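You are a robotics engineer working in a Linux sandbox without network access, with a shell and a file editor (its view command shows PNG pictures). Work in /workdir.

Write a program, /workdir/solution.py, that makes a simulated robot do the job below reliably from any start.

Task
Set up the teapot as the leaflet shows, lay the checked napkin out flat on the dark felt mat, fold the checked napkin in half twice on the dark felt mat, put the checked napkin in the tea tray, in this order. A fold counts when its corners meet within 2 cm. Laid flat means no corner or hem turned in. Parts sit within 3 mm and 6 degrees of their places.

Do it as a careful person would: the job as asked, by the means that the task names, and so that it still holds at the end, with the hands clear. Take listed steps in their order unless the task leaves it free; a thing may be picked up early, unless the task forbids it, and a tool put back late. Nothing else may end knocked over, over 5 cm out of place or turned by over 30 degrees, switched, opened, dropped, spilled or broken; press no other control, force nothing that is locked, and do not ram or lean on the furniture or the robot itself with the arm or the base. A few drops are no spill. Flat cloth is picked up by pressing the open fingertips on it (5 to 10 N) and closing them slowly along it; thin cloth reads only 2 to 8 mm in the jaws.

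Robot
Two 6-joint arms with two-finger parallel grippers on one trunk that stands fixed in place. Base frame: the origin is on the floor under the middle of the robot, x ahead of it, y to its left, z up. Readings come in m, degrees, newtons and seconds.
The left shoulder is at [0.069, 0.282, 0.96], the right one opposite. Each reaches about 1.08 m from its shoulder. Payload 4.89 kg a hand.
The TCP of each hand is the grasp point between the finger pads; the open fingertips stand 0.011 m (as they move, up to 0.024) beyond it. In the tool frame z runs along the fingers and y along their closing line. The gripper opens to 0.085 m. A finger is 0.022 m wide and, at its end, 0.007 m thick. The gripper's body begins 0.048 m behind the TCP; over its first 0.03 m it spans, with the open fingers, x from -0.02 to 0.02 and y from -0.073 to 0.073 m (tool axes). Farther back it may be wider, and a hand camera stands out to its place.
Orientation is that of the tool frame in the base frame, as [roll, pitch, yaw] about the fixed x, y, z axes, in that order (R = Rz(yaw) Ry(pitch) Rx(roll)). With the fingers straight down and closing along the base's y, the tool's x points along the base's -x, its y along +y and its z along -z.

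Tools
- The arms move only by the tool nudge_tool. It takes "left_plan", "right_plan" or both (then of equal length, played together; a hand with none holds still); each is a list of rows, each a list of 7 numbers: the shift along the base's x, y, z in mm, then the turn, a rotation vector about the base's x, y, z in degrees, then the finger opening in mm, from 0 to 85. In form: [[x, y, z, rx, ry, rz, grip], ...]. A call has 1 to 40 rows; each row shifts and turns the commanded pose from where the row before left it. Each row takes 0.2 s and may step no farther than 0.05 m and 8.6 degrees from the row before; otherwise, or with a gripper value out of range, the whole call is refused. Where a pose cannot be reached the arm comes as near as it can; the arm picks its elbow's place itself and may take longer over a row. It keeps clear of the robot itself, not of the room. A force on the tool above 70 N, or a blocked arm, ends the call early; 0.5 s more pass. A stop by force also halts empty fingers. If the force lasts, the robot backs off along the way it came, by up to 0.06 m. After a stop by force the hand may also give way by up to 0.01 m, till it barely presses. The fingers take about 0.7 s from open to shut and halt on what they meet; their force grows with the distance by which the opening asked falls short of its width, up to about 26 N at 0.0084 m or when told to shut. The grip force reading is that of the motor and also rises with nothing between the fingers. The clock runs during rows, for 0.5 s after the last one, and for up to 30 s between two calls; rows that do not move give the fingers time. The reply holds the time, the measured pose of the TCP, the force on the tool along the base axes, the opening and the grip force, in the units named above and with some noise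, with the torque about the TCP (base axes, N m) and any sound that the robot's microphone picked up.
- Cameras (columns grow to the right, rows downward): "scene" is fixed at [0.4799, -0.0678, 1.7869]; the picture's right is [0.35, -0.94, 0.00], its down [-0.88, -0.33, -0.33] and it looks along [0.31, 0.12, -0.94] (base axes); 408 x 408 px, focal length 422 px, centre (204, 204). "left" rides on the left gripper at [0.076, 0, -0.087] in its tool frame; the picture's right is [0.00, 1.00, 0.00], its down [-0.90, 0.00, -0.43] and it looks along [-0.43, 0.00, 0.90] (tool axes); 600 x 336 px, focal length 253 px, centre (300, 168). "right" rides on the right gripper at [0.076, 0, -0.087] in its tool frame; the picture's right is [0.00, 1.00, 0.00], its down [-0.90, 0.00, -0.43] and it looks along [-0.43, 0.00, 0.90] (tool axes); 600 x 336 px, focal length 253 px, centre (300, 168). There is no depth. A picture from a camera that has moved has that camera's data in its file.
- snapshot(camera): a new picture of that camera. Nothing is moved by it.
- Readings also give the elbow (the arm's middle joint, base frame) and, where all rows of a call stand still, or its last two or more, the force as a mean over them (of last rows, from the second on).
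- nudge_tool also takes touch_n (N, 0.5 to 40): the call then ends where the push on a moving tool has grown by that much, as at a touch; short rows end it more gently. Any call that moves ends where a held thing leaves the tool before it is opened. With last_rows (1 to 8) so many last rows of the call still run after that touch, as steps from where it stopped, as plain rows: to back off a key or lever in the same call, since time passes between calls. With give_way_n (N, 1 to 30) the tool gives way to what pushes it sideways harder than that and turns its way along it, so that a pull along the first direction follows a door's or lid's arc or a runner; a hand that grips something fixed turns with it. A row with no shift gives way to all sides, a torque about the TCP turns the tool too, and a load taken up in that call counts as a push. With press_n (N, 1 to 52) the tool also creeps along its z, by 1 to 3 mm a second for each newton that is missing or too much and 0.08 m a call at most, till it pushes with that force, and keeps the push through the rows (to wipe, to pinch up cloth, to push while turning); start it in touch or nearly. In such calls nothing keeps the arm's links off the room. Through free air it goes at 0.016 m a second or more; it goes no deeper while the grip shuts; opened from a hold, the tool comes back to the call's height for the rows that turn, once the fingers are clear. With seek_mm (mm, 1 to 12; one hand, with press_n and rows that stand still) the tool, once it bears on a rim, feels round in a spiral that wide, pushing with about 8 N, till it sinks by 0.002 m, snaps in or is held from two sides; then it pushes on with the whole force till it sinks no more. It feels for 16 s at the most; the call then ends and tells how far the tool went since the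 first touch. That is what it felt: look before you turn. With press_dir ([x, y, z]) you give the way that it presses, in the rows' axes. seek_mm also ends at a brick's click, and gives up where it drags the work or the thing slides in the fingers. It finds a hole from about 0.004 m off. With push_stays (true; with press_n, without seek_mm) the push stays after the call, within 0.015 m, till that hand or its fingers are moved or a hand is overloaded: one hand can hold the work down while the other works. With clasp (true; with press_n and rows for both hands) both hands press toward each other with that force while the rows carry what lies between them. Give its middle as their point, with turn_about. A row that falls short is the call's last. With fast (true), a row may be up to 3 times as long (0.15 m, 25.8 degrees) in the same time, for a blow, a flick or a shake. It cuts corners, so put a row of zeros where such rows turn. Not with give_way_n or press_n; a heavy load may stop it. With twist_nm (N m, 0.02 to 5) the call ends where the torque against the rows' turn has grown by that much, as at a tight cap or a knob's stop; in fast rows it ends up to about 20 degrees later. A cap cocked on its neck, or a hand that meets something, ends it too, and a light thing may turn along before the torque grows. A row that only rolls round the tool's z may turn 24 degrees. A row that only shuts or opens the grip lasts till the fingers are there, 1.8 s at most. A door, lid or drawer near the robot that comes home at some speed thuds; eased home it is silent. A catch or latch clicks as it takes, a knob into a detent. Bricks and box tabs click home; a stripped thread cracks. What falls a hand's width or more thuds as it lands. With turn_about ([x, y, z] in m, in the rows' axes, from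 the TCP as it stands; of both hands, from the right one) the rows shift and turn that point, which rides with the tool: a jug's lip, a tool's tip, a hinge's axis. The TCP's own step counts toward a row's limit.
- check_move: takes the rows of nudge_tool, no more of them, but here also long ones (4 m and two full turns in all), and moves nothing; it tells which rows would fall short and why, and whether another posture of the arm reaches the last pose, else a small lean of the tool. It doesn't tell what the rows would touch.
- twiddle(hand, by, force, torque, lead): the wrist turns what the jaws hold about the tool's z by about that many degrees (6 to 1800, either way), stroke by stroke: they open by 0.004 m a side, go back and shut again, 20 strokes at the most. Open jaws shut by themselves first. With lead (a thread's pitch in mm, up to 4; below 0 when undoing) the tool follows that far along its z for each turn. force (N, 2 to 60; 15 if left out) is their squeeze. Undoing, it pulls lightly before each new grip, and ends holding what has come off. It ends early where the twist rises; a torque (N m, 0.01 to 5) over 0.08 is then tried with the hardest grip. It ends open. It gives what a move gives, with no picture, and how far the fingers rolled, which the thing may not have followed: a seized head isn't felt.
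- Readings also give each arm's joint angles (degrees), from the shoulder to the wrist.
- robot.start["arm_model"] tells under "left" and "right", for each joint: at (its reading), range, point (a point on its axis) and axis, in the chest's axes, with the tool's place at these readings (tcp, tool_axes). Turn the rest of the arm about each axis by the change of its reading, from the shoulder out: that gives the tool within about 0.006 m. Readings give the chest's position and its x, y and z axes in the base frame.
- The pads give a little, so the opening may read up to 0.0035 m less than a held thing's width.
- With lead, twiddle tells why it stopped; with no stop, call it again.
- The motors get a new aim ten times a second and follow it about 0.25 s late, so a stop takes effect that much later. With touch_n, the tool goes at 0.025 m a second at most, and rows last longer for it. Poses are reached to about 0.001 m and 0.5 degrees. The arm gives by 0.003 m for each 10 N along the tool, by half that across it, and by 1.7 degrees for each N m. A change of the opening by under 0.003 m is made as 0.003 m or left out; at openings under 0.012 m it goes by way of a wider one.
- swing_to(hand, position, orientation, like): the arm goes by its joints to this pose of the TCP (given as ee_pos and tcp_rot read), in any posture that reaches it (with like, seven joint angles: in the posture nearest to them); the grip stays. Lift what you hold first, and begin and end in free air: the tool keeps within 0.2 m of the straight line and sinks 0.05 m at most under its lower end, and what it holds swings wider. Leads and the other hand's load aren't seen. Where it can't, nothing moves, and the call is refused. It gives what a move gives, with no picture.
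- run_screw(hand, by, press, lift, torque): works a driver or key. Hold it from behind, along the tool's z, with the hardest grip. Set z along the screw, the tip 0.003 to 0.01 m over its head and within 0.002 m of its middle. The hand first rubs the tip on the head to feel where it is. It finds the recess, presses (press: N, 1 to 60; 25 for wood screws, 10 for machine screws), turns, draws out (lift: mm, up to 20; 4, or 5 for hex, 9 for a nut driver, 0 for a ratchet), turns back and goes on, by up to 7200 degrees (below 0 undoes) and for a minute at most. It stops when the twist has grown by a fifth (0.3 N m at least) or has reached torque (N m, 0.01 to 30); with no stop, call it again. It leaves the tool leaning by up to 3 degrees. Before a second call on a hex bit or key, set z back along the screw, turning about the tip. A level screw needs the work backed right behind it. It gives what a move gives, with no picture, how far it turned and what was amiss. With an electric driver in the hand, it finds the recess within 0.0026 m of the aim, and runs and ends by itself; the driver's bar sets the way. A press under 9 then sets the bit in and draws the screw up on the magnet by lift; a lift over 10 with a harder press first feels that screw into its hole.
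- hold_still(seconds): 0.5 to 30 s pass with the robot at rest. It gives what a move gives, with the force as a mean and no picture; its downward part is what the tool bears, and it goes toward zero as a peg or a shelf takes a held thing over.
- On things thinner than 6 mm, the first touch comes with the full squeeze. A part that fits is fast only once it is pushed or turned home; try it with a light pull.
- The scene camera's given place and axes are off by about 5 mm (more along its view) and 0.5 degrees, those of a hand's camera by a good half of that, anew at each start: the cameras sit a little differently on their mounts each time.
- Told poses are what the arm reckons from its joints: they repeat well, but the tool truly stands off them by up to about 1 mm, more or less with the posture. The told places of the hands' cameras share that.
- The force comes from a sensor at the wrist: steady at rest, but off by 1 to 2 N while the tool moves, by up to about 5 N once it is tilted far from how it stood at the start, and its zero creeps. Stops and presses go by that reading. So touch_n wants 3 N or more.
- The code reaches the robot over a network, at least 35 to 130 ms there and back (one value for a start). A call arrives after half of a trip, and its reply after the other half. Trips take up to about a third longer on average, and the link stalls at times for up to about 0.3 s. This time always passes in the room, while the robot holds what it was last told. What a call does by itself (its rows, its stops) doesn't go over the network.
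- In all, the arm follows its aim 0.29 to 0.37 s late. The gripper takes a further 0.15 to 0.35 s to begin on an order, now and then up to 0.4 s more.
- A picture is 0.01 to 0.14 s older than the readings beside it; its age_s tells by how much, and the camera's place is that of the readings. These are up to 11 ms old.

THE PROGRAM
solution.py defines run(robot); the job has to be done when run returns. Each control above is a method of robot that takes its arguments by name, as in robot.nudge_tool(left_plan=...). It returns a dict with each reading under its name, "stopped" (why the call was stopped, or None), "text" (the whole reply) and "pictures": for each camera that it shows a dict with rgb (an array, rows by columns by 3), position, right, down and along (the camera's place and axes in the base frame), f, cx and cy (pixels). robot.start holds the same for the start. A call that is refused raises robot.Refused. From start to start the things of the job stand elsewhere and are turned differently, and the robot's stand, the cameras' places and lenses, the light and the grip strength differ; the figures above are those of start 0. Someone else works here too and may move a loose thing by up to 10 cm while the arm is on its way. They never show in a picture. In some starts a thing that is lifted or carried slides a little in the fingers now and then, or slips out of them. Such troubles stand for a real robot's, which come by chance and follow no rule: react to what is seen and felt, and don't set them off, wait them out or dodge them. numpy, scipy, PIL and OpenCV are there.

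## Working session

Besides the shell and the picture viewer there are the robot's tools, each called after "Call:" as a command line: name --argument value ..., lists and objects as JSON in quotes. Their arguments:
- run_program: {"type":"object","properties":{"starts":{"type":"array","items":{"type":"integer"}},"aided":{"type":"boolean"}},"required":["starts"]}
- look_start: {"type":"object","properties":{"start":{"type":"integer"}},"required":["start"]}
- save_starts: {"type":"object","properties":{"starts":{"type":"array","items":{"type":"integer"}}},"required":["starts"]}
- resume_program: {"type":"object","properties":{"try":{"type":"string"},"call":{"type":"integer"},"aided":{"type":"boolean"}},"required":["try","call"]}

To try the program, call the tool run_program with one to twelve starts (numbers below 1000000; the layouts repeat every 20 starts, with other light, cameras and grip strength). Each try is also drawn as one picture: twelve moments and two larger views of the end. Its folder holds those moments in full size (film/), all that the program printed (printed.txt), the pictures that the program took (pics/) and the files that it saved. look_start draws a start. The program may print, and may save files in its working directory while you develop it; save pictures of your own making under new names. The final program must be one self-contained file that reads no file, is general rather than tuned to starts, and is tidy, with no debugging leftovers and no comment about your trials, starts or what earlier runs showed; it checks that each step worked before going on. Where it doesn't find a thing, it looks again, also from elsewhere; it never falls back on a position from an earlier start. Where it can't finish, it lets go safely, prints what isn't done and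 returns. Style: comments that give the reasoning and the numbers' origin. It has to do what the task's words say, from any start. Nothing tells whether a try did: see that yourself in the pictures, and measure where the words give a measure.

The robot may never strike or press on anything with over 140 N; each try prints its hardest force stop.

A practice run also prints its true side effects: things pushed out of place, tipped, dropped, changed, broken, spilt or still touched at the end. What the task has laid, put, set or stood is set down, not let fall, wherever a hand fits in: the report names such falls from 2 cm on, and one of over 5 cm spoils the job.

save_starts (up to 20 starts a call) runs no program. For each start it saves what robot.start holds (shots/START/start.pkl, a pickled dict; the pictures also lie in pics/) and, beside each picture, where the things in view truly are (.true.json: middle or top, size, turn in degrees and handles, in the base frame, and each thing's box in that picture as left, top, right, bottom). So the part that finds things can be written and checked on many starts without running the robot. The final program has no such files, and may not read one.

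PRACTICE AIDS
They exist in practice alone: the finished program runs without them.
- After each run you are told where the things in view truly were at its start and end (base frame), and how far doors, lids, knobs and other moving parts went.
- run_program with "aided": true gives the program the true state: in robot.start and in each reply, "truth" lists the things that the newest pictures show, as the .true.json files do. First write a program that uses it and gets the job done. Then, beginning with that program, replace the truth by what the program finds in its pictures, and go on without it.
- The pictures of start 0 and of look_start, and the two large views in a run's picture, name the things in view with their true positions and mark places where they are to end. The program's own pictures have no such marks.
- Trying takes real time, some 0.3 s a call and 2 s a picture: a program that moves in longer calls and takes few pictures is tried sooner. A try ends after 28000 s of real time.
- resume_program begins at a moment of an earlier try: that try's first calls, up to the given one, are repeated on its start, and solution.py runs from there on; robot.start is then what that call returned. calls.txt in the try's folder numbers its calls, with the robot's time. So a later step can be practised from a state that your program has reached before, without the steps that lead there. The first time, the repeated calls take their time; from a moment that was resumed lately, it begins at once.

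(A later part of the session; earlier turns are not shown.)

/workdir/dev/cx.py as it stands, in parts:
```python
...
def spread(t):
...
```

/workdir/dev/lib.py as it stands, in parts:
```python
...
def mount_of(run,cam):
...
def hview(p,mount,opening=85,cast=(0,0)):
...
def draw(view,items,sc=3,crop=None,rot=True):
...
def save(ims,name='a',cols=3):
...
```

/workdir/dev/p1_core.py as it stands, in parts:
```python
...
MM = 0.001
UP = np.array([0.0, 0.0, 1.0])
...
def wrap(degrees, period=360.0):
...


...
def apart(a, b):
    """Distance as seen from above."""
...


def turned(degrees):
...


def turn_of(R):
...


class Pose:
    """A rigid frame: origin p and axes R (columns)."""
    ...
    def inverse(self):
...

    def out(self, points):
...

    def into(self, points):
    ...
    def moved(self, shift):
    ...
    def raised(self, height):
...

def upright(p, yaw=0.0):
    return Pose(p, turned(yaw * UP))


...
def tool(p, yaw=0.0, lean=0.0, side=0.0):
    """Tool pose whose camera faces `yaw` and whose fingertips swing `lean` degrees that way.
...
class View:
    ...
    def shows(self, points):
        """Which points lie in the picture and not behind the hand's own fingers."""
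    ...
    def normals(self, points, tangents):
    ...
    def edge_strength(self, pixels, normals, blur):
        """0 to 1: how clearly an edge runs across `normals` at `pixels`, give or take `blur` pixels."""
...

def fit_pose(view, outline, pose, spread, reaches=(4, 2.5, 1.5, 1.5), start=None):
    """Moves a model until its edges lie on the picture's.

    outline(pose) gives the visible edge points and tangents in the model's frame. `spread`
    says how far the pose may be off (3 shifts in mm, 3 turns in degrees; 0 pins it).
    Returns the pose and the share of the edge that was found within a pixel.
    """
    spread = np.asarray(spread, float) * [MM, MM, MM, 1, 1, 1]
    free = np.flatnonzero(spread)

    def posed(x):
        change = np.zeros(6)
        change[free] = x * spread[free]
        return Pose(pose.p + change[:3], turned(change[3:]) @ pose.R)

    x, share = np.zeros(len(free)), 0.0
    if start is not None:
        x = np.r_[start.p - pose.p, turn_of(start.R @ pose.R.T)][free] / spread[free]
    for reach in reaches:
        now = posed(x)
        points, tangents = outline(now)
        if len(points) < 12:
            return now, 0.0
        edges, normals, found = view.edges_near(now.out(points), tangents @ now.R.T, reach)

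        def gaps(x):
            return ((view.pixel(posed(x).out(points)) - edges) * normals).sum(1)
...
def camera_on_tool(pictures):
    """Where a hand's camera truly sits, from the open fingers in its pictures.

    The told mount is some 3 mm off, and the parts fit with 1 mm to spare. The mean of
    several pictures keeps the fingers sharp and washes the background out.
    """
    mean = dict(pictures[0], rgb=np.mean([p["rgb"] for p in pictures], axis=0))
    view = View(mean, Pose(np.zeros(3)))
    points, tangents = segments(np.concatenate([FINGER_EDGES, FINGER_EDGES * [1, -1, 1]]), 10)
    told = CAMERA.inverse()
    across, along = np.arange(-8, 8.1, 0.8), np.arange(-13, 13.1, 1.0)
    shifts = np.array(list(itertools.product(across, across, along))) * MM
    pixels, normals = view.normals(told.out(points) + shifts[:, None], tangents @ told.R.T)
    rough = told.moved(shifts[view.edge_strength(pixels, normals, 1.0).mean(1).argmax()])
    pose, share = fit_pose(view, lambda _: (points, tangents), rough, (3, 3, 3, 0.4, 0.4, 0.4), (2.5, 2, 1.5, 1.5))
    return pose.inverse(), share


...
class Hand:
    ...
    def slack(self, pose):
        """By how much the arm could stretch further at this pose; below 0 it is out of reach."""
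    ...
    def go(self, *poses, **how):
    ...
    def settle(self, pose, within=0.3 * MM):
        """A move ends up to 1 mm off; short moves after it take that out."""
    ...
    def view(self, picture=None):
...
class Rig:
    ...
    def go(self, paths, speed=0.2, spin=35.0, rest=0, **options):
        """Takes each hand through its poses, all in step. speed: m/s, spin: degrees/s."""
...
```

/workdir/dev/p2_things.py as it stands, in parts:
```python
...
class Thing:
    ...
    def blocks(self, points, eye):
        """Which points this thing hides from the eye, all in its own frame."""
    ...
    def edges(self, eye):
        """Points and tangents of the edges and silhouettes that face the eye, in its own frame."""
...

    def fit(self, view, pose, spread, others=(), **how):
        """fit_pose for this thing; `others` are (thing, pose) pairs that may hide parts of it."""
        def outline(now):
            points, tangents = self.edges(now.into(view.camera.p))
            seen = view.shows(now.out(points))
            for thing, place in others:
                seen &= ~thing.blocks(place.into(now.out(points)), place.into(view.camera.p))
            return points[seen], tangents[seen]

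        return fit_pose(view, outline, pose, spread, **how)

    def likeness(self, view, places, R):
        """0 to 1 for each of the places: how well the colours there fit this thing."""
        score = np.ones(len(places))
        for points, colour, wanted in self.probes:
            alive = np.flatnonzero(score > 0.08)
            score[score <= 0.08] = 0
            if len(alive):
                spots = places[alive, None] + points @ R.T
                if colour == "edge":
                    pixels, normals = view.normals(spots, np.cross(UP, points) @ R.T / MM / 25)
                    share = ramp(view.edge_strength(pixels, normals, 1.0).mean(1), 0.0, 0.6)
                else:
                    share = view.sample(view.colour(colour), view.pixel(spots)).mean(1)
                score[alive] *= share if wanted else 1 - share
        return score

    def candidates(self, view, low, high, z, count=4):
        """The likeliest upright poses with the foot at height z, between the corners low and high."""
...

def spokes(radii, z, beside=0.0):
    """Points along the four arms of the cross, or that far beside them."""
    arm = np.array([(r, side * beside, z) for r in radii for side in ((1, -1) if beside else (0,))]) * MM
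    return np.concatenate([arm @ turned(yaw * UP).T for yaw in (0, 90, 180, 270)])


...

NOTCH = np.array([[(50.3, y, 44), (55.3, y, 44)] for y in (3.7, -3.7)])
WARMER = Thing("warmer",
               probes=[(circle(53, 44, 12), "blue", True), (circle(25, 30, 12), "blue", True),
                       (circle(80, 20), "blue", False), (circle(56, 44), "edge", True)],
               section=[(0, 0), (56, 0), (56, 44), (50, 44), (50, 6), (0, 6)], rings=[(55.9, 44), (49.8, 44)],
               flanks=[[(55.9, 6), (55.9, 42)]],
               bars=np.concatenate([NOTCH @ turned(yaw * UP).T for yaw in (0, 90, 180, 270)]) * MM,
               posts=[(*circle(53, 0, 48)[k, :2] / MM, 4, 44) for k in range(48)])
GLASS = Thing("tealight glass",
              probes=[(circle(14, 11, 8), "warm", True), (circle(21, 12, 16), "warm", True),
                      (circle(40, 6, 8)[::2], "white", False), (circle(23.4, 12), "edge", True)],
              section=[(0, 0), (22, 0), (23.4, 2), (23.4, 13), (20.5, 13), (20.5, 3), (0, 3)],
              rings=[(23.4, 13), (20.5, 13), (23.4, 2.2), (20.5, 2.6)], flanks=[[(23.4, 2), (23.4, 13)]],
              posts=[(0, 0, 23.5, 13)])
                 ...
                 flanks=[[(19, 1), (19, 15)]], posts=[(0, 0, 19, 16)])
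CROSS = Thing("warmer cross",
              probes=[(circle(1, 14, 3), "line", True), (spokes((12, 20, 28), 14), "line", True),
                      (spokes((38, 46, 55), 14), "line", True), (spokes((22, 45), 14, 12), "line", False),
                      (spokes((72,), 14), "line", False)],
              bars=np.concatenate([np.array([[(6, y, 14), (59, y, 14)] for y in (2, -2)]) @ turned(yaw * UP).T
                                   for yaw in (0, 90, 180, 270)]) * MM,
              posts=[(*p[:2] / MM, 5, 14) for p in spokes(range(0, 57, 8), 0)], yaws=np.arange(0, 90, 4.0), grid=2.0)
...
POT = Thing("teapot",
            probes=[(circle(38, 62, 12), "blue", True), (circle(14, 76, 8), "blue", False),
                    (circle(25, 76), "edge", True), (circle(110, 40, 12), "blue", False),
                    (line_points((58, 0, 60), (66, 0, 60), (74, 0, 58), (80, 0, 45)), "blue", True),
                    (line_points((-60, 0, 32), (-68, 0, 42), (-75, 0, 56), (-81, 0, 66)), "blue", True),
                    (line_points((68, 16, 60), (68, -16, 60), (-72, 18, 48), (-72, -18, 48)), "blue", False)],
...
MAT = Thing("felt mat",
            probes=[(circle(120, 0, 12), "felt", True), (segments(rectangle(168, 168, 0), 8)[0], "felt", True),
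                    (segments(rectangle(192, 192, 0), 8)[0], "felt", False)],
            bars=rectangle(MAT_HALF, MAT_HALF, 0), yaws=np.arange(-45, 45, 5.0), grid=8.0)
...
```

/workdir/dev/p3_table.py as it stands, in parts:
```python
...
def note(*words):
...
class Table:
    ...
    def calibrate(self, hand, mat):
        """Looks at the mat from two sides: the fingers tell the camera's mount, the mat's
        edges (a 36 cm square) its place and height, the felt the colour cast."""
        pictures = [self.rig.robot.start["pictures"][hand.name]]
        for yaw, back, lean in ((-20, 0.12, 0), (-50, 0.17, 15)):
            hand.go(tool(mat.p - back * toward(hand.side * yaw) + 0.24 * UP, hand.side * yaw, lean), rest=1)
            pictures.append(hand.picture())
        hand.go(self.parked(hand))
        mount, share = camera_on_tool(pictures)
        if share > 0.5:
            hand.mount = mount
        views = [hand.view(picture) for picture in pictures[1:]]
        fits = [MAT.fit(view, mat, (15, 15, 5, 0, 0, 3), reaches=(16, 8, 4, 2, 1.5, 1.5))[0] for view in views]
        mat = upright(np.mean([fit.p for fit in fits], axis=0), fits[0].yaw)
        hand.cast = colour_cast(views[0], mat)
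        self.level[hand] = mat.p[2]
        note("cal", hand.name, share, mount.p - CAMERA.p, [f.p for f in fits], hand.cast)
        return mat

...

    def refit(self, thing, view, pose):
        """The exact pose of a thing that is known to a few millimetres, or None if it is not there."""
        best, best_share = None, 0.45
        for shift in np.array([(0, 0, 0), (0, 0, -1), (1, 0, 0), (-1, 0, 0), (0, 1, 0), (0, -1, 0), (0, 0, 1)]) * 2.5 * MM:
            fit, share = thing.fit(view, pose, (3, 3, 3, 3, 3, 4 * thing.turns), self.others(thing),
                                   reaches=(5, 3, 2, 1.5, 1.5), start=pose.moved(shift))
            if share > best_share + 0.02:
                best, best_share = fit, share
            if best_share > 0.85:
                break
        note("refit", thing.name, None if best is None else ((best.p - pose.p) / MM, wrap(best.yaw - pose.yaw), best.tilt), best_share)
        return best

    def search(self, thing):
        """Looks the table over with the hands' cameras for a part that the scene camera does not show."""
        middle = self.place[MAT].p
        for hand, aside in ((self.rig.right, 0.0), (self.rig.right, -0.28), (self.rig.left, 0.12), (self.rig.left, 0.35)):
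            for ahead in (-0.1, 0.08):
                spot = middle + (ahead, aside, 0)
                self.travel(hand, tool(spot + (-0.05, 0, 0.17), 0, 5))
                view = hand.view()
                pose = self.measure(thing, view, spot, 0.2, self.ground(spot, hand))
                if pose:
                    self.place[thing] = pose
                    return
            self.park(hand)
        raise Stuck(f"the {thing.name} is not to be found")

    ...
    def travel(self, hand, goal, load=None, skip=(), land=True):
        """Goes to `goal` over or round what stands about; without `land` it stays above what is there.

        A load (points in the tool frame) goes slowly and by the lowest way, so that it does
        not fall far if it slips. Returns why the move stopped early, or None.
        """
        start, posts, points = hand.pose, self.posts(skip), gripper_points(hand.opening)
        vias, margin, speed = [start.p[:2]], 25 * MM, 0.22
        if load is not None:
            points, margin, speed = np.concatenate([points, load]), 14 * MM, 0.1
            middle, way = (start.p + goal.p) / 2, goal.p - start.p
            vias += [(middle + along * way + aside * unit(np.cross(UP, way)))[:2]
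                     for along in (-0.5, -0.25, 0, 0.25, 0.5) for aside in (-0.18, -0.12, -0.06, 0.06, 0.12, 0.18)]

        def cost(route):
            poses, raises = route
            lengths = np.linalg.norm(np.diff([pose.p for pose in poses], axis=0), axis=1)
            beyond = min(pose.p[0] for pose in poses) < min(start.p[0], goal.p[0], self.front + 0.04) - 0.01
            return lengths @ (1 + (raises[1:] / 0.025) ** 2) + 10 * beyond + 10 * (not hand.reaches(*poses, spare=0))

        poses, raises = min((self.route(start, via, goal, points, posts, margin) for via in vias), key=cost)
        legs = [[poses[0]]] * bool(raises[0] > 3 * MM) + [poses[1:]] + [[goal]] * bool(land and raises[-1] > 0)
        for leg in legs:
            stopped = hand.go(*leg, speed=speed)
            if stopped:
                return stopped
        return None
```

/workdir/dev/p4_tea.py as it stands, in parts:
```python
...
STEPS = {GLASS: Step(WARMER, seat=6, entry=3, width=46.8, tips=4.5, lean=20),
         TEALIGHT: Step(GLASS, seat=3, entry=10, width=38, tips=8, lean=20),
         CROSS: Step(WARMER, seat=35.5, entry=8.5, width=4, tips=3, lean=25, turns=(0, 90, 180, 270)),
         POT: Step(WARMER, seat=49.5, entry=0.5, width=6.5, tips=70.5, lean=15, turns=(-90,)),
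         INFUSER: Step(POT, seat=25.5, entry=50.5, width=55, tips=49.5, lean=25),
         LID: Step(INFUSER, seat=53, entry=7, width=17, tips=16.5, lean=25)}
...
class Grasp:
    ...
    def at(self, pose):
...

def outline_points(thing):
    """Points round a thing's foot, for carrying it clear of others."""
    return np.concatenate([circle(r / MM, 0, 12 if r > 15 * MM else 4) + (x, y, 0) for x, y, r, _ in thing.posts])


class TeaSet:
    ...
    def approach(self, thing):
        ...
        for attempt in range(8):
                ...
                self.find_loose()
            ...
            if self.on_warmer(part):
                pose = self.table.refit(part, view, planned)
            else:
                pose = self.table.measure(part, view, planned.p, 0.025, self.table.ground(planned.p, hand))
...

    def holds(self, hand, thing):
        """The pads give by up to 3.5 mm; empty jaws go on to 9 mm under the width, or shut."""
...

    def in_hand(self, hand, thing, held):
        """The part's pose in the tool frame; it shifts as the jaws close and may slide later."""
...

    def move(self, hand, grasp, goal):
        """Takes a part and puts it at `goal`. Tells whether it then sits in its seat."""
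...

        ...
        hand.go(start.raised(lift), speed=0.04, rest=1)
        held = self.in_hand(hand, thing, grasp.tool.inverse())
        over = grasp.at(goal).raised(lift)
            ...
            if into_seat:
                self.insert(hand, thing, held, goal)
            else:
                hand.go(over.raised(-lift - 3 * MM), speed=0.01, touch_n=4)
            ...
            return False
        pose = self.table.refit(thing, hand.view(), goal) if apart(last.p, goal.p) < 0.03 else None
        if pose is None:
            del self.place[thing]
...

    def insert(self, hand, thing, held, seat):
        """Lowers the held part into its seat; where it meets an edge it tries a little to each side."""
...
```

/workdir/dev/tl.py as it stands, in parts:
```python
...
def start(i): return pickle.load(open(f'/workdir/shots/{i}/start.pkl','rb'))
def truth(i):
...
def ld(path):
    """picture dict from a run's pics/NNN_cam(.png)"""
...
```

View /workdir/v/a.png

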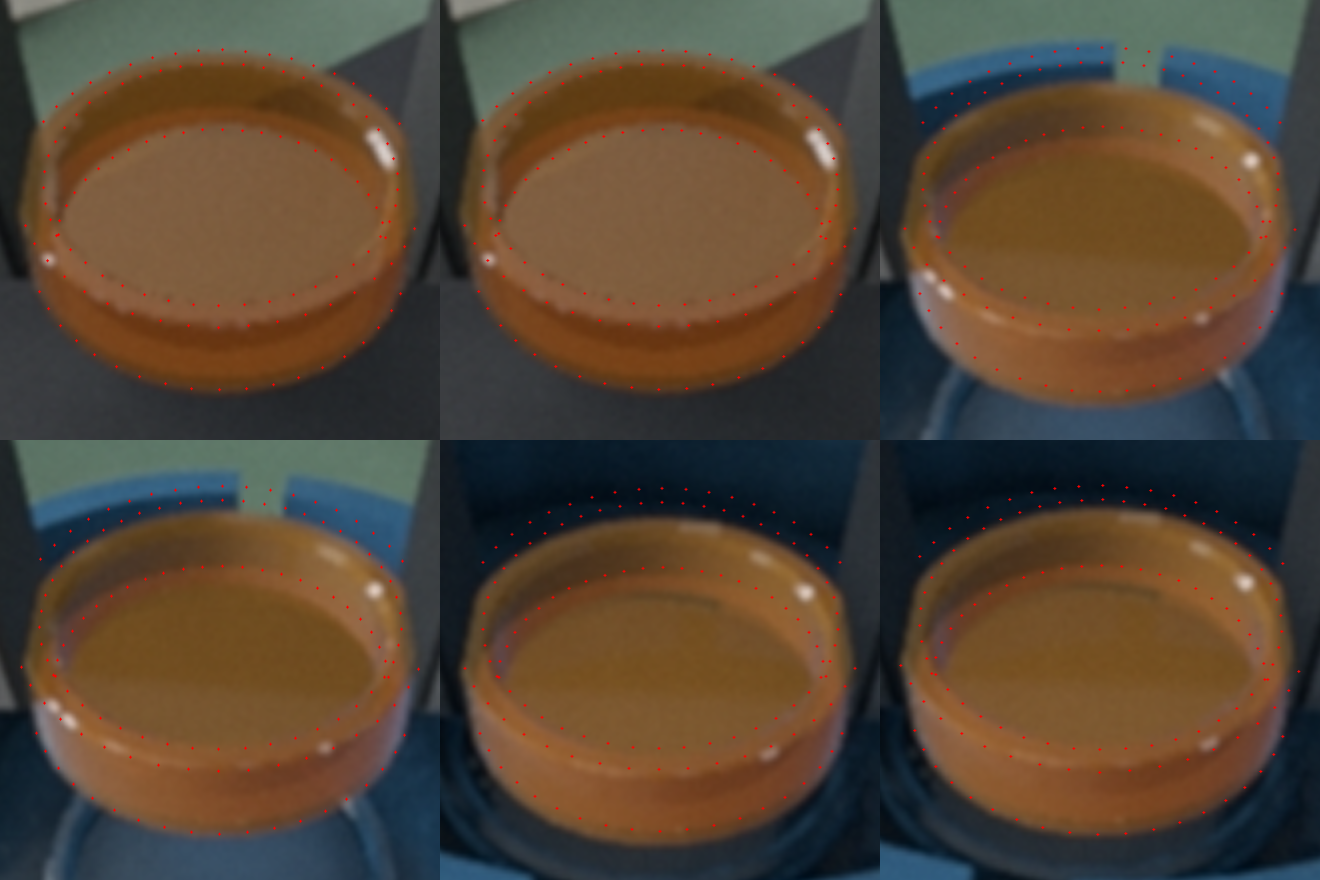

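```bash
cd /workdir/dev; python - <<'E'
from lib import *
print(truth(3)['warmer cross'])
import re
s=open('p2_things.py').read()
old=s[s.index("    def fit(self, view, pose, spread, others=(), **how):"):s.index("    def likeness(")]
new='''    def outline(self, view, pose, others):
        """The edges that show in a picture; `others` are (thing, pose) pairs that may hide some."""
        points, tangents = self.edges(pose.into(view.camera.p))
        seen = view.shows(pose.out(points))
        for thing, place in others:
            seen &= ~thing.blocks(place.into(pose.out(points)), place.into(view.camera.p))
        return points[seen], tangents[seen]

    def fit(self, view, pose, spread, others=(), reaches=(4, 2.5, 1.5, 1.5)):
        return fit_pose(view, lambda now: self.outline(view, now, others), pose, spread, reaches)

    def seek(self, view, poses, spread, others=()):
        """Fits from the first of the poses and, if that leaves doubt, from those others that
        have the most edges under them. Returns the best pose and its share, as fit_pose does."""
        best, best_share = self.fit(view, poses[0], spread, others)
        points, tangents = self.outline(view, poses[0], others)
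        if best_share < 0.85 and len(points):
            spots, along = np.array([(pose.out(points), tangents @ pose.R.T) for pose in poses]).swapaxes(0, 1)
            for index in np.argsort(-view.edge_strength(*view.normals(spots, along), 1.0).mean(1))[:24:4]:
                pose, share = self.fit(view, poses[index], spread, others)
                if share > best_share + 0.06:
                    best, best_share = pose, share
        return best, best_share

'''
s=s.replace(old,new)
open('p2_things.py','w').write(s)
s=open('p1_core.py').read()
s=s.replace("def fit_pose(view, outline, pose, spread, reaches=(4, 2.5, 1.5, 1.5), start=None):","def fit_pose(view, outline, pose, spread, reaches):")
s=s.replace('''    if start is not None:
        x = np.r_[start.p - pose.p, turn_of(start.R @ pose.R.T)][free] / spread[free]
''','')
s=s.replace('''def upright(p, yaw=0.0):''','''def shifts_within(*limits, step=1.0):
    """A grid of shifts up to these limits along x, y and z (mm), the smallest first."""
    grid = np.array(list(itertools.product(*(np.arange(-limit, limit + step / 2, step) for limit in limits))))
    return grid[np.argsort(np.linalg.norm(grid, axis=1))] * MM


def upright(p, yaw=0.0):''')
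s=s.replace('''    across, along = np.arange(-8, 8.1, 0.8), np.arange(-13, 13.1, 1.0)
    shifts = np.array(list(itertools.product(across, across, along))) * MM
''','''    shifts = shifts_within(8, 8, 13.6, step=0.8)
''')
open('p1_core.py','w').write(s)
E
cat > u6.py <<'E'
from lib import *
import time
np.set_printoptions(precision=2)
def inhand(th,v,held):
    poses=[v.gripper@Pose(s,turned((0,t,0)))@held for t in (0,-5,5,-10,10,-15,15,-20,20) for s in shifts_within(9,0,9,step=1.5)]
    return th.seek(v,poses,(2,2,2,3,3,3*th.turns))
run='065_start15'; m=mount_of(run,'right')
V={n:hview(ld(f'/workdir/runs/{run}/pics/{n}_right'),m,45.6) for n in ('032','035','043','051','058','067')}
P=upright((0.8242-0.0006,0.168-0.0009,0.7411+0.01+0.0017))
held=V['032'].gripper.inverse()@P
ims=[]
for n,v in V.items():
    t0=time.time(); f,s=inhand(GLASS,v,held); h=v.gripper.inverse()@f
    print(n,(h.p-held.p)/MM,turn_of(h.R@held.R.T),round(s,2),round(time.time()-t0,2))
    ims.append(draw(v,[(GLASS,f)],3,330))
run='065_start8'; m=mount_of(run,'right'); W=upright((0.9705,-0.3602,0.7467),-0.247)
for n,op in (('034',46),('091',4),('099',4)):
    v=hview(ld(f'/workdir/runs/{run}/pics/{n}_right'),m,op); t0=time.time()
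    f,s=WARMER.seek(v,[upright(W.p+s,W.yaw+t) for t in (0,-4,4,-8,8) for s in shifts_within(15,15,0,step=1.5)],(2,2,0,0,0,2))
    print(n,(f.p-W.p)/MM,f.yaw,s,time.time()-t0)
for run,n,op in (('065_start8','088',4),('065_start8','079',20),('065_start8','139',16)):
    ims.append(cv2.resize(ld(f'/workdir/runs/{run}/pics/{n}_right')['rgb'][::-1,::-1,::-1][:220,180:420],None,fx=2,fy=2,interpolation=cv2.INTER_CUBIC))
save(ims,'a',3)
E
python u6.py
```

```text
{'name': 'warmer cross', 'centre': [0.742, 0.103, 0.75], 'size': [0.12, 0.12, 0.014], 'yaw': -165.0, 'tilt': 0, 'foot_top_z': [0.743, 0.757], 'box': [152, 205, 190, 243]}
032 [0.1  0.35 0.  ] [-0.37  0.47  0.07] 0.72 0.17
035 [2.9  0.38 1.74] [-0.15  4.66  0.02] 0.66 0.2
043 [2.87 0.36 1.72] [-0.16  4.34  0.06] 0.73 0.16
051 [2.82 0.37 1.76] [-0.14  4.31  0.09] 0.7 0.16
058 [2.78 0.41 1.76] [0.06 4.38 0.04] 0.72 0.17
067 [2.7  0.36 1.81] [-0.39  4.33  0.09] 0.66 0.15
034 [0.08 0.29 0.  ] -0.11812874387186942 0.8962264150943396 0.03415369987487793
091 [ 4.11 -5.89  0.  ] -3.6422352380373115 0.9333333333333333 0.15397930145263672
099 [ 4.27 -5.44  0.  ] -3.8864133150111546 0.8571428571428571 0.13791155815124512
```

View /workdir/v/a.png

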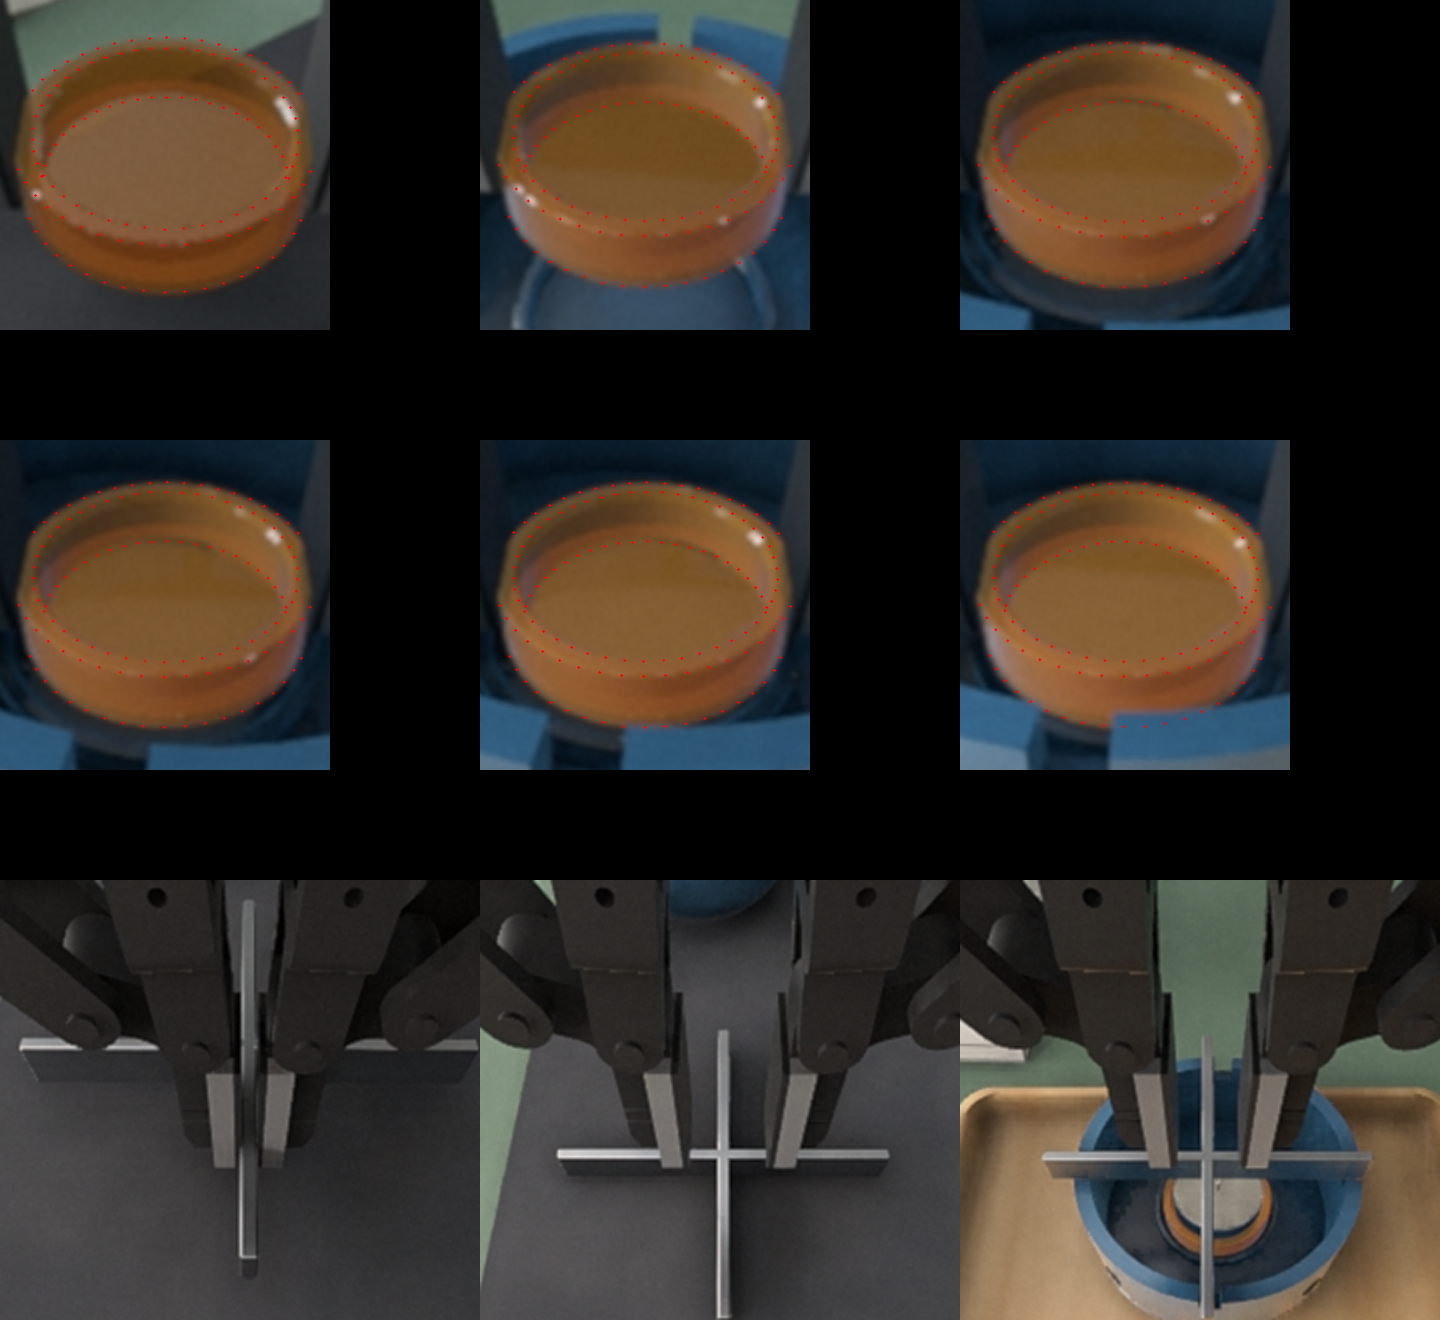

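```bash
cd /workdir/dev; python - <<'E'
s=open('p2_things.py').read()
s=s.replace('''              bars=np.concatenate([np.array([[(6, y, 14), (59, y, 14)] for y in (2, -2)]) @ turned(yaw * UP).T
                                   for yaw in (0, 90, 180, 270)]) * MM,''','''              bars=all_round([*([(6, y, 14), (59, y, 14)] for y in (2, -2)), [(60, -1, 14), (60, 1, 14)]]),''')
s=s.replace('''NOTCH = np.array([[(50.3, y, 44), (55.3, y, 44)] for y in (3.7, -3.7)])
''','')
s=s.replace('''               bars=np.concatenate([NOTCH @ turned(yaw * UP).T for yaw in (0, 90, 180, 270)]) * MM,''','''               bars=all_round([[(50.3, y, 44), (55.3, y, 44)] for y in (3.7, -3.7)]),  # the notches''')
s=s.replace('''def spokes(radii, z, beside=0.0):
    """Points along the four arms of the cross, or that far beside them."""
    arm = np.array([(r, side * beside, z) for r in radii for side in ((1, -1) if beside else (0,))]) * MM
    return np.concatenate([arm @ turned(yaw * UP).T for yaw in (0, 90, 180, 270)])
''','''def all_round(points):
    """The points and their copies at each quarter turn."""
    return np.concatenate([np.array(points) @ turned(yaw * UP).T for yaw in (0, 90, 180, 270)]) * MM


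def spokes(radii, z, beside=0.0):
    """Points along the four arms of the cross, or that far beside them."""
    return all_round([(r, side * beside, z) for r in radii for side in ((1, -1) if beside else (0,))])
''')
open('p2_things.py','w').write(s)
E
cat > u7.py <<'E'
from lib import *
import time,re
np.set_printoptions(precision=1)
def inhand(th,v,held):
    poses=[v.gripper@Pose(s,turned((0,t,0)))@held for t in (0,-5,5,-10,10,-15,15,-20,20) for s in shifts_within(9,0,9,step=1.5)]
    return th.seek(v,poses,(2,2,2,3,3,3*th.turns))
for d in sorted(glob.glob('/workdir/runs/065_start*')):
    L=open(d+'/printed.txt').read().split('TEA DONE')[0].splitlines()
    n=[float(x) for x in re.findall(r'-?\d+\.\d*',[l for l in L if l.startswith('warmer ')][0])]; W=upright(n[:3],n[3])
    lev=[float(x) for x in re.findall(r'-?\d+\.\d*',L[1])]; lev=(lev[6]+lev[9])/2
    pics=sorted([f for f in glob.glob(d+'/pics/*.png') if 'scene' not in f],key=lambda f:int(os.path.basename(f).split('_')[0]))[6:]
    m=mount_of(d.split('/')[-1],'right')
    ev=[(i,l) for i,l in enumerate(L) if l.startswith(('measure','refit'))]
    out=[];held=None
    for (i,l),f in zip(ev,pics):
        if 'warmer cross' not in l or 'left' in f: continue
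        if l.startswith('measure'):
            n=[float(x) for x in re.findall(r'-?\d+\.\d*',l)]; v=hview(ld(f),m,20)
            P,s=CROSS.fit(v,upright(n[:3],n[3]),(5,5,2,3,3,5),reaches=(4,2.5,1.5,1.5)); out.append('M z%.1f t%.1f s%.2f'%((P.p[2]-lev)/MM,P.tilt,s)); held=None
        elif L[i+1].startswith('sits'):
            v=hview(ld(f),m,16); S=upright(W.p+STEPS[CROSS].seat*UP,W.yaw)
            Q,s=CROSS.seek(v,[S.moved(x) for x in shifts_within(4.5,4.5,9,step=1.5)],(2,2,2,3,3,3)); out.append('S %s t%.1f s%.2f'%((Q.p-S.p)/MM,Q.tilt,s)); break
        else:
            v=hview(ld(f),m,4)
            if held is None: held=v.gripper.inverse()@P.raised(0.01)
            Q,s=inhand(CROSS,v,held); h=v.gripper.inverse()@Q
            out.append('H %s %.1f s%.2f'%(((h.p-held.p)/MM)[::2],turn_of(h.R@held.R.T)[1],s))
    print(d[-7:],' | '.join(out))
E
python u7.py
```

```text
_start0 M z0.8 t0.6 s1.00 | H [-0.5 -0.4] 0.7 s0.97 | H [-0.8 -0.5] 1.4 s0.94 | S [ 0.8  0.2 -1.5] t0.3 s0.98
start10 M z-0.2 t0.2 s1.00 | H [-0.1 -0.1] 0.2 s1.00 | H [-0.1 -0.1] 0.4 s0.96 | S [-0.5  0.9 -0. ] t0.8 s0.98
start11 M z-0.1 t0.2 s1.00 | H [-0.5  0.2] 0.3 s0.97 | H [-0.3 -0.1] 0.6 s0.95 | S [-0.2  0.  -1.1] t1.0 s0.94
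start13 M z0.0 t0.3 s1.00 | H [0.  0.3] -0.0 s0.95 | H [-0.3 -0. ] 0.5 s0.97 | S [ 0.2 -0.2 -0.4] t0.3 s0.93
start14 M z1.1 t0.4 s1.00 | H [-0.5 -0. ] 0.4 s0.92 | H [-0.7 -0.3] 1.0 s0.80 | S [ 0.3 -0.1 -0.2] t0.8 s0.84
start15 M z1.8 t0.3 s1.00 | H [-4.9 -2. ] -20.1 s0.97 | H [-10.4  -0. ] -15.1 s0.87 | H [-5.4 -0.6] -20.5 s0.89 | H [-1.8 -0.1] 0.4 s0.76 | S [ 0.3 -0.3 -0.5] t1.0 s0.90
_start2 M z-0.3 t0.3 s1.00 | H [ 0.3 -0. ] -0.2 s0.96 | H [-0.1 -0.2] 0.4 s0.96 | S [-0.8  0.8 -0.8] t0.8 s0.89
_start3 M z0.8 t0.6 s1.00 | H [0.2 0. ] -0.5 s1.00 | H [-0.6 -0.2] 0.9 s0.96 | H [-0.5 -0.3] 1.0 s1.00 | H [-0.5 -0.3] 0.9 s0.96 | H [-0.5 -0.3] 0.9 s0.92 | H [-0.5 -0.2] 0.9 s0.96 | H [-0.4 -0.3] 0.8 s1.00 | S [-2.  -1.3  4.7] t4.8 s0.92
_start4 M z0.4 t0.2 s1.00 | H [ 0.  -0.1] 0.1 s0.95 | H [-0.2 -0.3] 0.5 s0.97 | S [-0.   0.8 -0.8] t0.7 s0.99
_start5 M z0.3 t0.3 s1.00 | H [0.3 0.5] -0.7 s0.95 | H [0.3 0.5] -0.5 s0.92 | S [ 0.4  0.5 -1. ] t0.6 s0.98
_start7 
_start8 M z0.9 t0.6 s1.00 | H [-0.1 -0.1] -0.1 s1.00 | H [3.4 2. ] 10.4 s1.00 | H [ 0.2 -0. ] 0.0 s1.00 | H [ 0.1 -0.1] 0.2 s1.00 | H [ 0.1 -0. ] 0.1 s0.97 | H [0.1 0.1] 0.0 s0.97 | H [-0.1 -0. ] 0.5 s1.00 | S [-0.7 -1.6  7.5] t0.7 s0.97
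```

```bash
cd /workdir/dev; cat > u8.py <<'E'
from lib import *
ims=[]
d='/workdir/runs/065_start3'
pics=sorted(glob.glob(d+'/pics/*_right.png'),key=lambda f:int(os.path.basename(f).split('_')[0]))
for f in pics[9:21]:
    im=ld(f)['rgb'][::-1,::-1,::-1][40:290,170:430]
    im=cv2.resize(im,None,fx=1.6,fy=1.6,interpolation=cv2.INTER_CUBIC); cv2.putText(im,os.path.basename(f),(5,15),0,.5,(0,255,255)); ims.append(im)
save(ims,'a',4)
E
python u8.py
```

```text
(no output)
```

View /workdir/v/a.png

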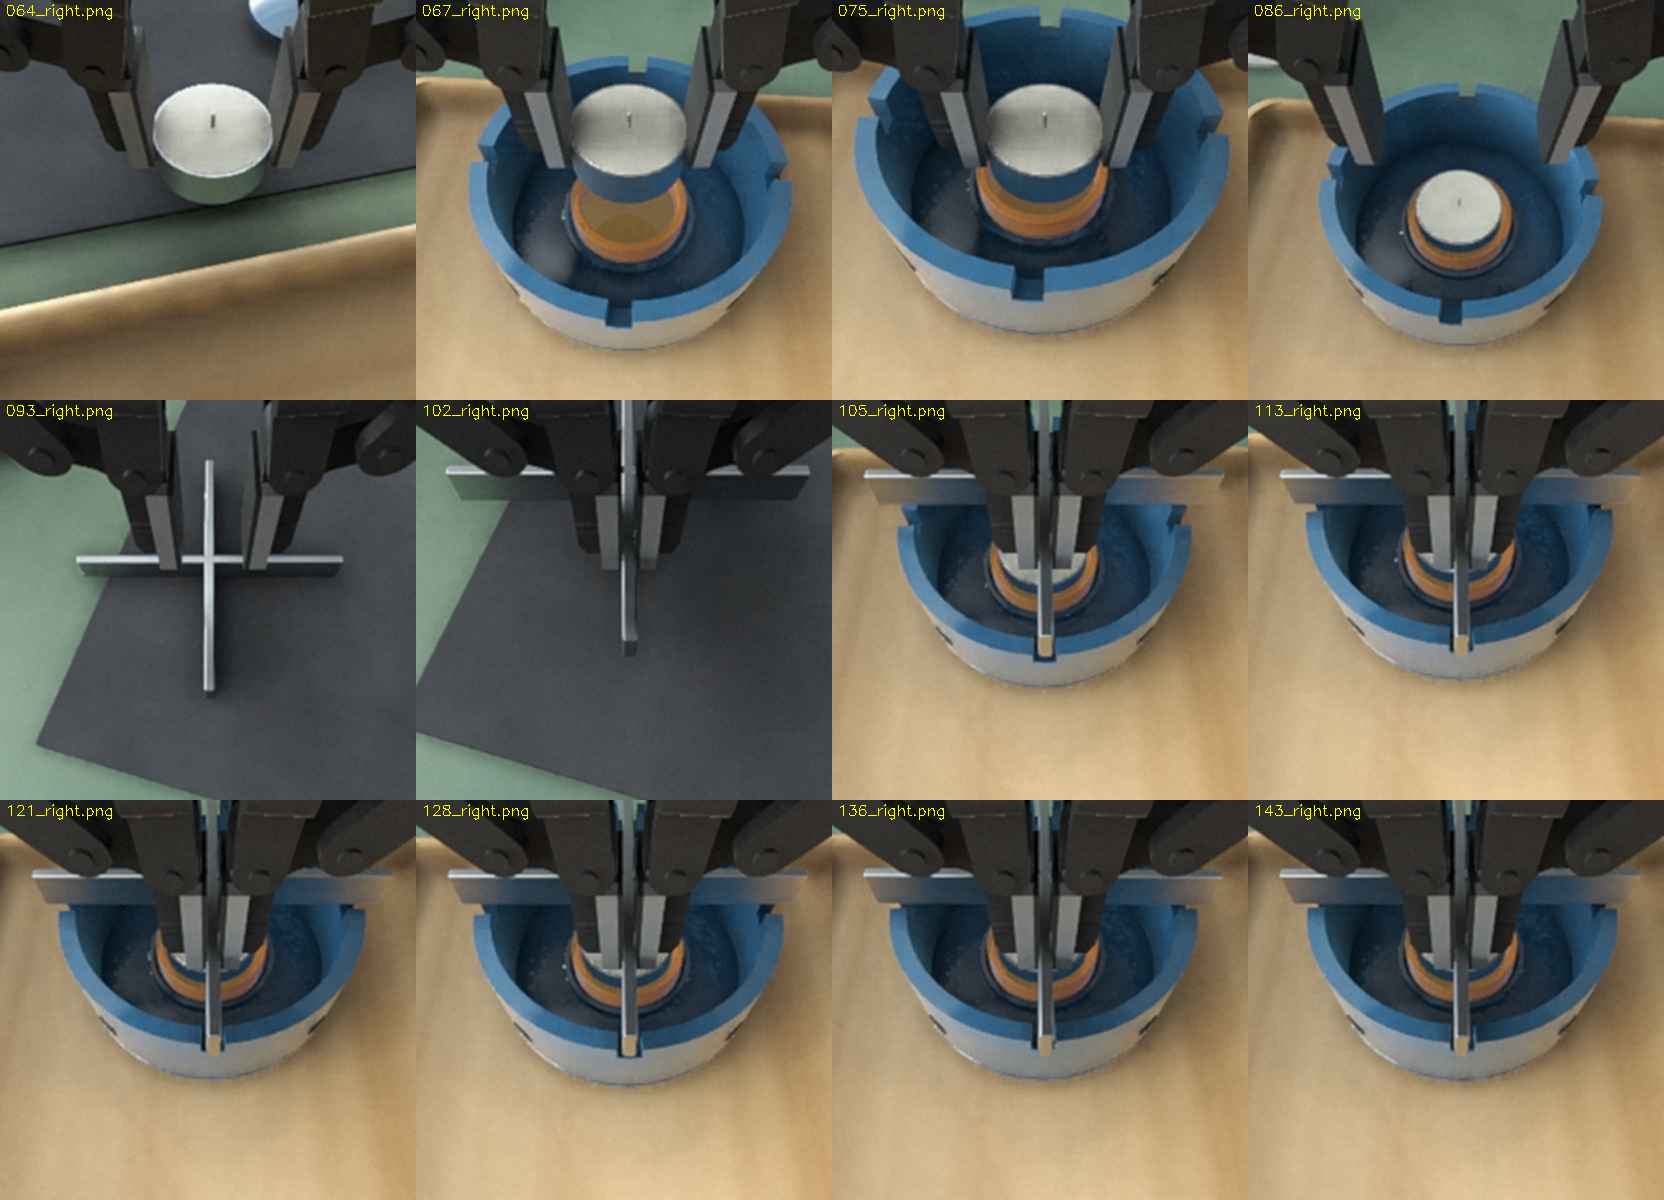

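```bash
cd /workdir/dev; cp -r . ../dev_bak_065 2>/dev/null; python - <<'E'
s=open('p3_table.py').read()
s=s.replace('''        fits = [MAT.fit(view, mat, (15, 15, 5, 0, 0, 3), reaches=(16, 8, 4, 2, 1.5, 1.5))[0] for view in views]
''','''        # The scene camera may be 2 cm off, and the tray's edge runs that near the mat's.
        fits = [max((MAT.fit(view, mat.moved(shift), (15, 15, 5, 0, 0, 3), reaches=(12, 8, 4, 2, 1.5, 1.5))
                     for shift in shifts_within(18, 18, 0, step=18)), key=lambda fit: fit[1])[0] for view in views]
''')
old=s[s.index("    def refit(self"):s.index("    def search(self")]
new='''    def refit(self, thing, view, poses):
        """The exact pose of a thing that stands about as one of the poses does, or None."""
        pose, share = thing.seek(view, poses, (2, 2, 2, 3, 3, 3 * thing.turns), self.others(thing))
        note("refit", thing.name, (pose.p - poses[0].p) / MM, turn_of(pose.R @ poses[0].R.T), share)
        return pose if share > 0.45 else None

'''
s=s.replace(old,new)
s=s.replace('''        A load (points in the tool frame) goes slowly and by the lowest way, so that it does
        not fall far if it slips. Returns why the move stopped early, or None.''','''        A load (points in the tool frame) goes by the lowest way, so that it does not fall far
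        if it slips, and slowly: stretching out at 0.1 m/s, the arm sags by up to 1 cm.
        Returns why the move stopped early, or None.''')
s=s.replace("np.concatenate([points, load]), 14 * MM, 0.1","np.concatenate([points, load]), 22 * MM, 0.05")
open('p3_table.py','w').write(s)

s=open('p4_tea.py').read()
s=s.replace('''                pose = self.table.refit(part, view, planned)
''','''                pose = self.table.refit(part, view, about(planned))
''')
s=s.replace('''def outline_points(thing):''','''def about(pose):
    """The pose and those near it where a part may have caught on an edge."""
    return [pose.moved(shift) for shift in shifts_within(4.5, 4.5, 9, step=1.5) if shift[2] > -4 * MM]


def outline_points(thing):''')
old=s[s.index("    def in_hand(self"):s.index("    def move(self")]
new='''    def in_hand(self, view, thing, held):
        """The part's pose in the tool frame; it shifts as the jaws close, and may slide or swing later.
        The jaws hide so much of the cross that it looks the same swung by 20 degrees."""
        swings = (0,) if thing is CROSS else (0, -5, 5, -10, 10, -15, 15, -20, 20)
        pose = self.table.refit(thing, view, [view.gripper @ Pose(shift, turned((0, swing, 0))) @ held
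                                              for swing in swings for shift in shifts_within(9, 0, 9, step=1.5)])
        return held if pose is None else view.gripper.inverse() @ pose

    def follow(self, view, thing, pose):
        """The warmer and the pot stand loose. Measures the upper one anew, past the part that is
        held at `pose`, and lets what sits on it shift along."""
        base = POT if POT in self.seated else WARMER
        old, spread = self.place[base], (2, 2, 0, 0, 0, 2 * (CROSS not in self.seated))  # the cross hides the notches
        others = [(other, self.place[other]) for other in self.seated if other is not base] + [(thing, pose)]
        poses = [upright(old.p + shift, old.yaw + turn * spread[5])
                 for turn in (0, -2, 2, -4, 4) for shift in shifts_within(15, 15, 0, step=1.5)]
        new, share = base.seek(view, poses, spread, others)
        if share < 0.55:
            for far, _ in base.candidates(view, old.p - 0.12, old.p + 0.12, old.p[2], 1):
                new, share = base.seek(view, [near.moved(far.p - old.p) for near in poses], spread, others)
        note("follow", base.name, (new.p - old.p) / MM, new.yaw - old.yaw, share)
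        if share > 0.55 and (apart(new.p, old.p) > 0.8 * MM or abs(wrap(new.yaw - old.yaw)) > 0.6):  # else it is noise
            for other in self.seated[self.seated.index(base):]:
                self.place[other] = new @ upright(old.p, old.yaw).inverse() @ self.place[other]

'''
s=s.replace(old,new)
s=s.replace("held = self.in_hand(hand, thing, grasp.tool.inverse())","held = self.in_hand(hand.view(), thing, grasp.tool.inverse())")
s=s.replace('''                self.insert(hand, thing, held, goal)
''','''                held = self.insert(hand, thing, held, goal.yaw - self.place[WARMER].yaw)
''')
s=s.replace('''        pose = self.table.refit(thing, hand.view(), goal) if apart(last.p, goal.p) < 0.03 else None
''','''        pose = self.table.refit(thing, hand.view(), about(upright(last.p, last.yaw))) if arrived else None
''')
old=s[s.index("    def insert(self"):]
new='''    def insert(self, hand, thing, held, turn):
        """Lowers the held part into its seat; where it meets an edge it tries a little to each side.
        Returns the part's pose in the tool frame."""
        step, gaps = STEPS[thing], {}
        for aside in (0, 0), (0, 0), (1.2, 0), (-1.2, 0), (0, 1.2), (0, -1.2), None:
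            view = hand.view()
            held = self.in_hand(view, thing, held)
            self.follow(view, thing, view.gripper @ held)
            seat = self.seat(thing, turn).moved(at(aside or min(gaps, key=gaps.get), 0) * MM)
            # A part that has swung in the jaws is held level as far as the arm reaches; its seat does the rest.
            swing = turn_of(hand.pose.R @ held.R @ upright(seat.p, (hand.pose @ held).yaw).R.T)
            goals = [Pose(seat.p, turned(share * swing) @ seat.R) @ held.inverse() for share in (0, 0.25, 0.5, 0.75, 1)]
            goal = max(goals, key=lambda goal: min(hand.slack(goal), hand.slack(goal.raised(step.entry)), 4 * MM))
            above = goal.raised(step.entry + 4 * MM)
            hand.go(above.raised(max(0, hand.pose.p[2] - above.p[2])), above, speed=0.04)
            hand.settle(above)
            hand.go(goal.raised(-3 * MM), speed=0.01, touch_n=4)
            gaps[aside] = hand.pose.p[2] - goal.p[2]
            note("insert", thing.name, "gap", gaps[aside] / MM, "tilt", (hand.pose @ held).tilt, "slack", hand.slack(above))
            # Heights are known to about 2 mm. The pot has no edge to meet.
            if gaps[aside] < np.clip(step.entry / 2, 2 * MM, 5 * MM) or thing is POT or not aside or not self.holds(hand, thing):
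                return held
            hand.go(above, speed=0.03, rest=1)
'''
s=s.replace(old,new)
open('p4_tea.py','w').write(s)
E
sed -n '/def move/,/def insert/p' p4_tea.py
```

```text
    def move(self, hand, grasp, goal):
        """Takes a part and puts it at `goal`. Tells whether it then sits in its seat."""
        thing, step = grasp.thing, STEPS[grasp.thing]
        into_seat = apart(goal.p, self.place[WARMER].p) < 0.02
        start = grasp.at(self.place[thing])
        hand.go(backed(start, 0.02), speed=0.1)
        hand.settle(backed(start, 0.02), within=0.5 * MM)
        if not hand.go(start, touch_n=5):
            hand.set_grip(step.width - 9)  # 9 mm short gives the full squeeze
        note("take", thing.name, hand.name, grasp.yaw, grasp.lean, hand.opening, self.rig.reading["stopped"])
        if not self.holds(hand, thing):
            self.let_go(hand, thing)
            return False

        # A steep grip on the pot's rim does not last, so on the mat the pot only skims the felt.
        lift = 3 * MM if thing is POT and not into_seat else CARRY
        hand.go(start.raised(lift), speed=0.04, rest=1)
        held = self.in_hand(hand.view(), thing, grasp.tool.inverse())
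        over = grasp.at(goal).raised(lift)
        self.table.travel(hand, over, held.out(outline_points(thing)), skip=[thing], land=not into_seat)
        if self.holds(hand, thing):
            if into_seat:
                held = self.insert(hand, thing, held, goal.yaw - self.place[WARMER].yaw)
            else:
                hand.go(over.raised(-lift - 3 * MM), speed=0.01, touch_n=4)
        arrived = self.holds(hand, thing)
        last = hand.pose @ held
        self.let_go(hand, thing)
        if arrived and not into_seat:
            self.place[thing] = upright(last.p, last.yaw)
            return False
        pose = self.table.refit(thing, hand.view(), about(upright(last.p, last.yaw))) if arrived else None
        if pose is None:
            del self.place[thing]
            return False
        self.place[thing] = pose
        return into_seat and self.sits(thing, pose)

    def insert(self, hand, thing, held, turn):
```

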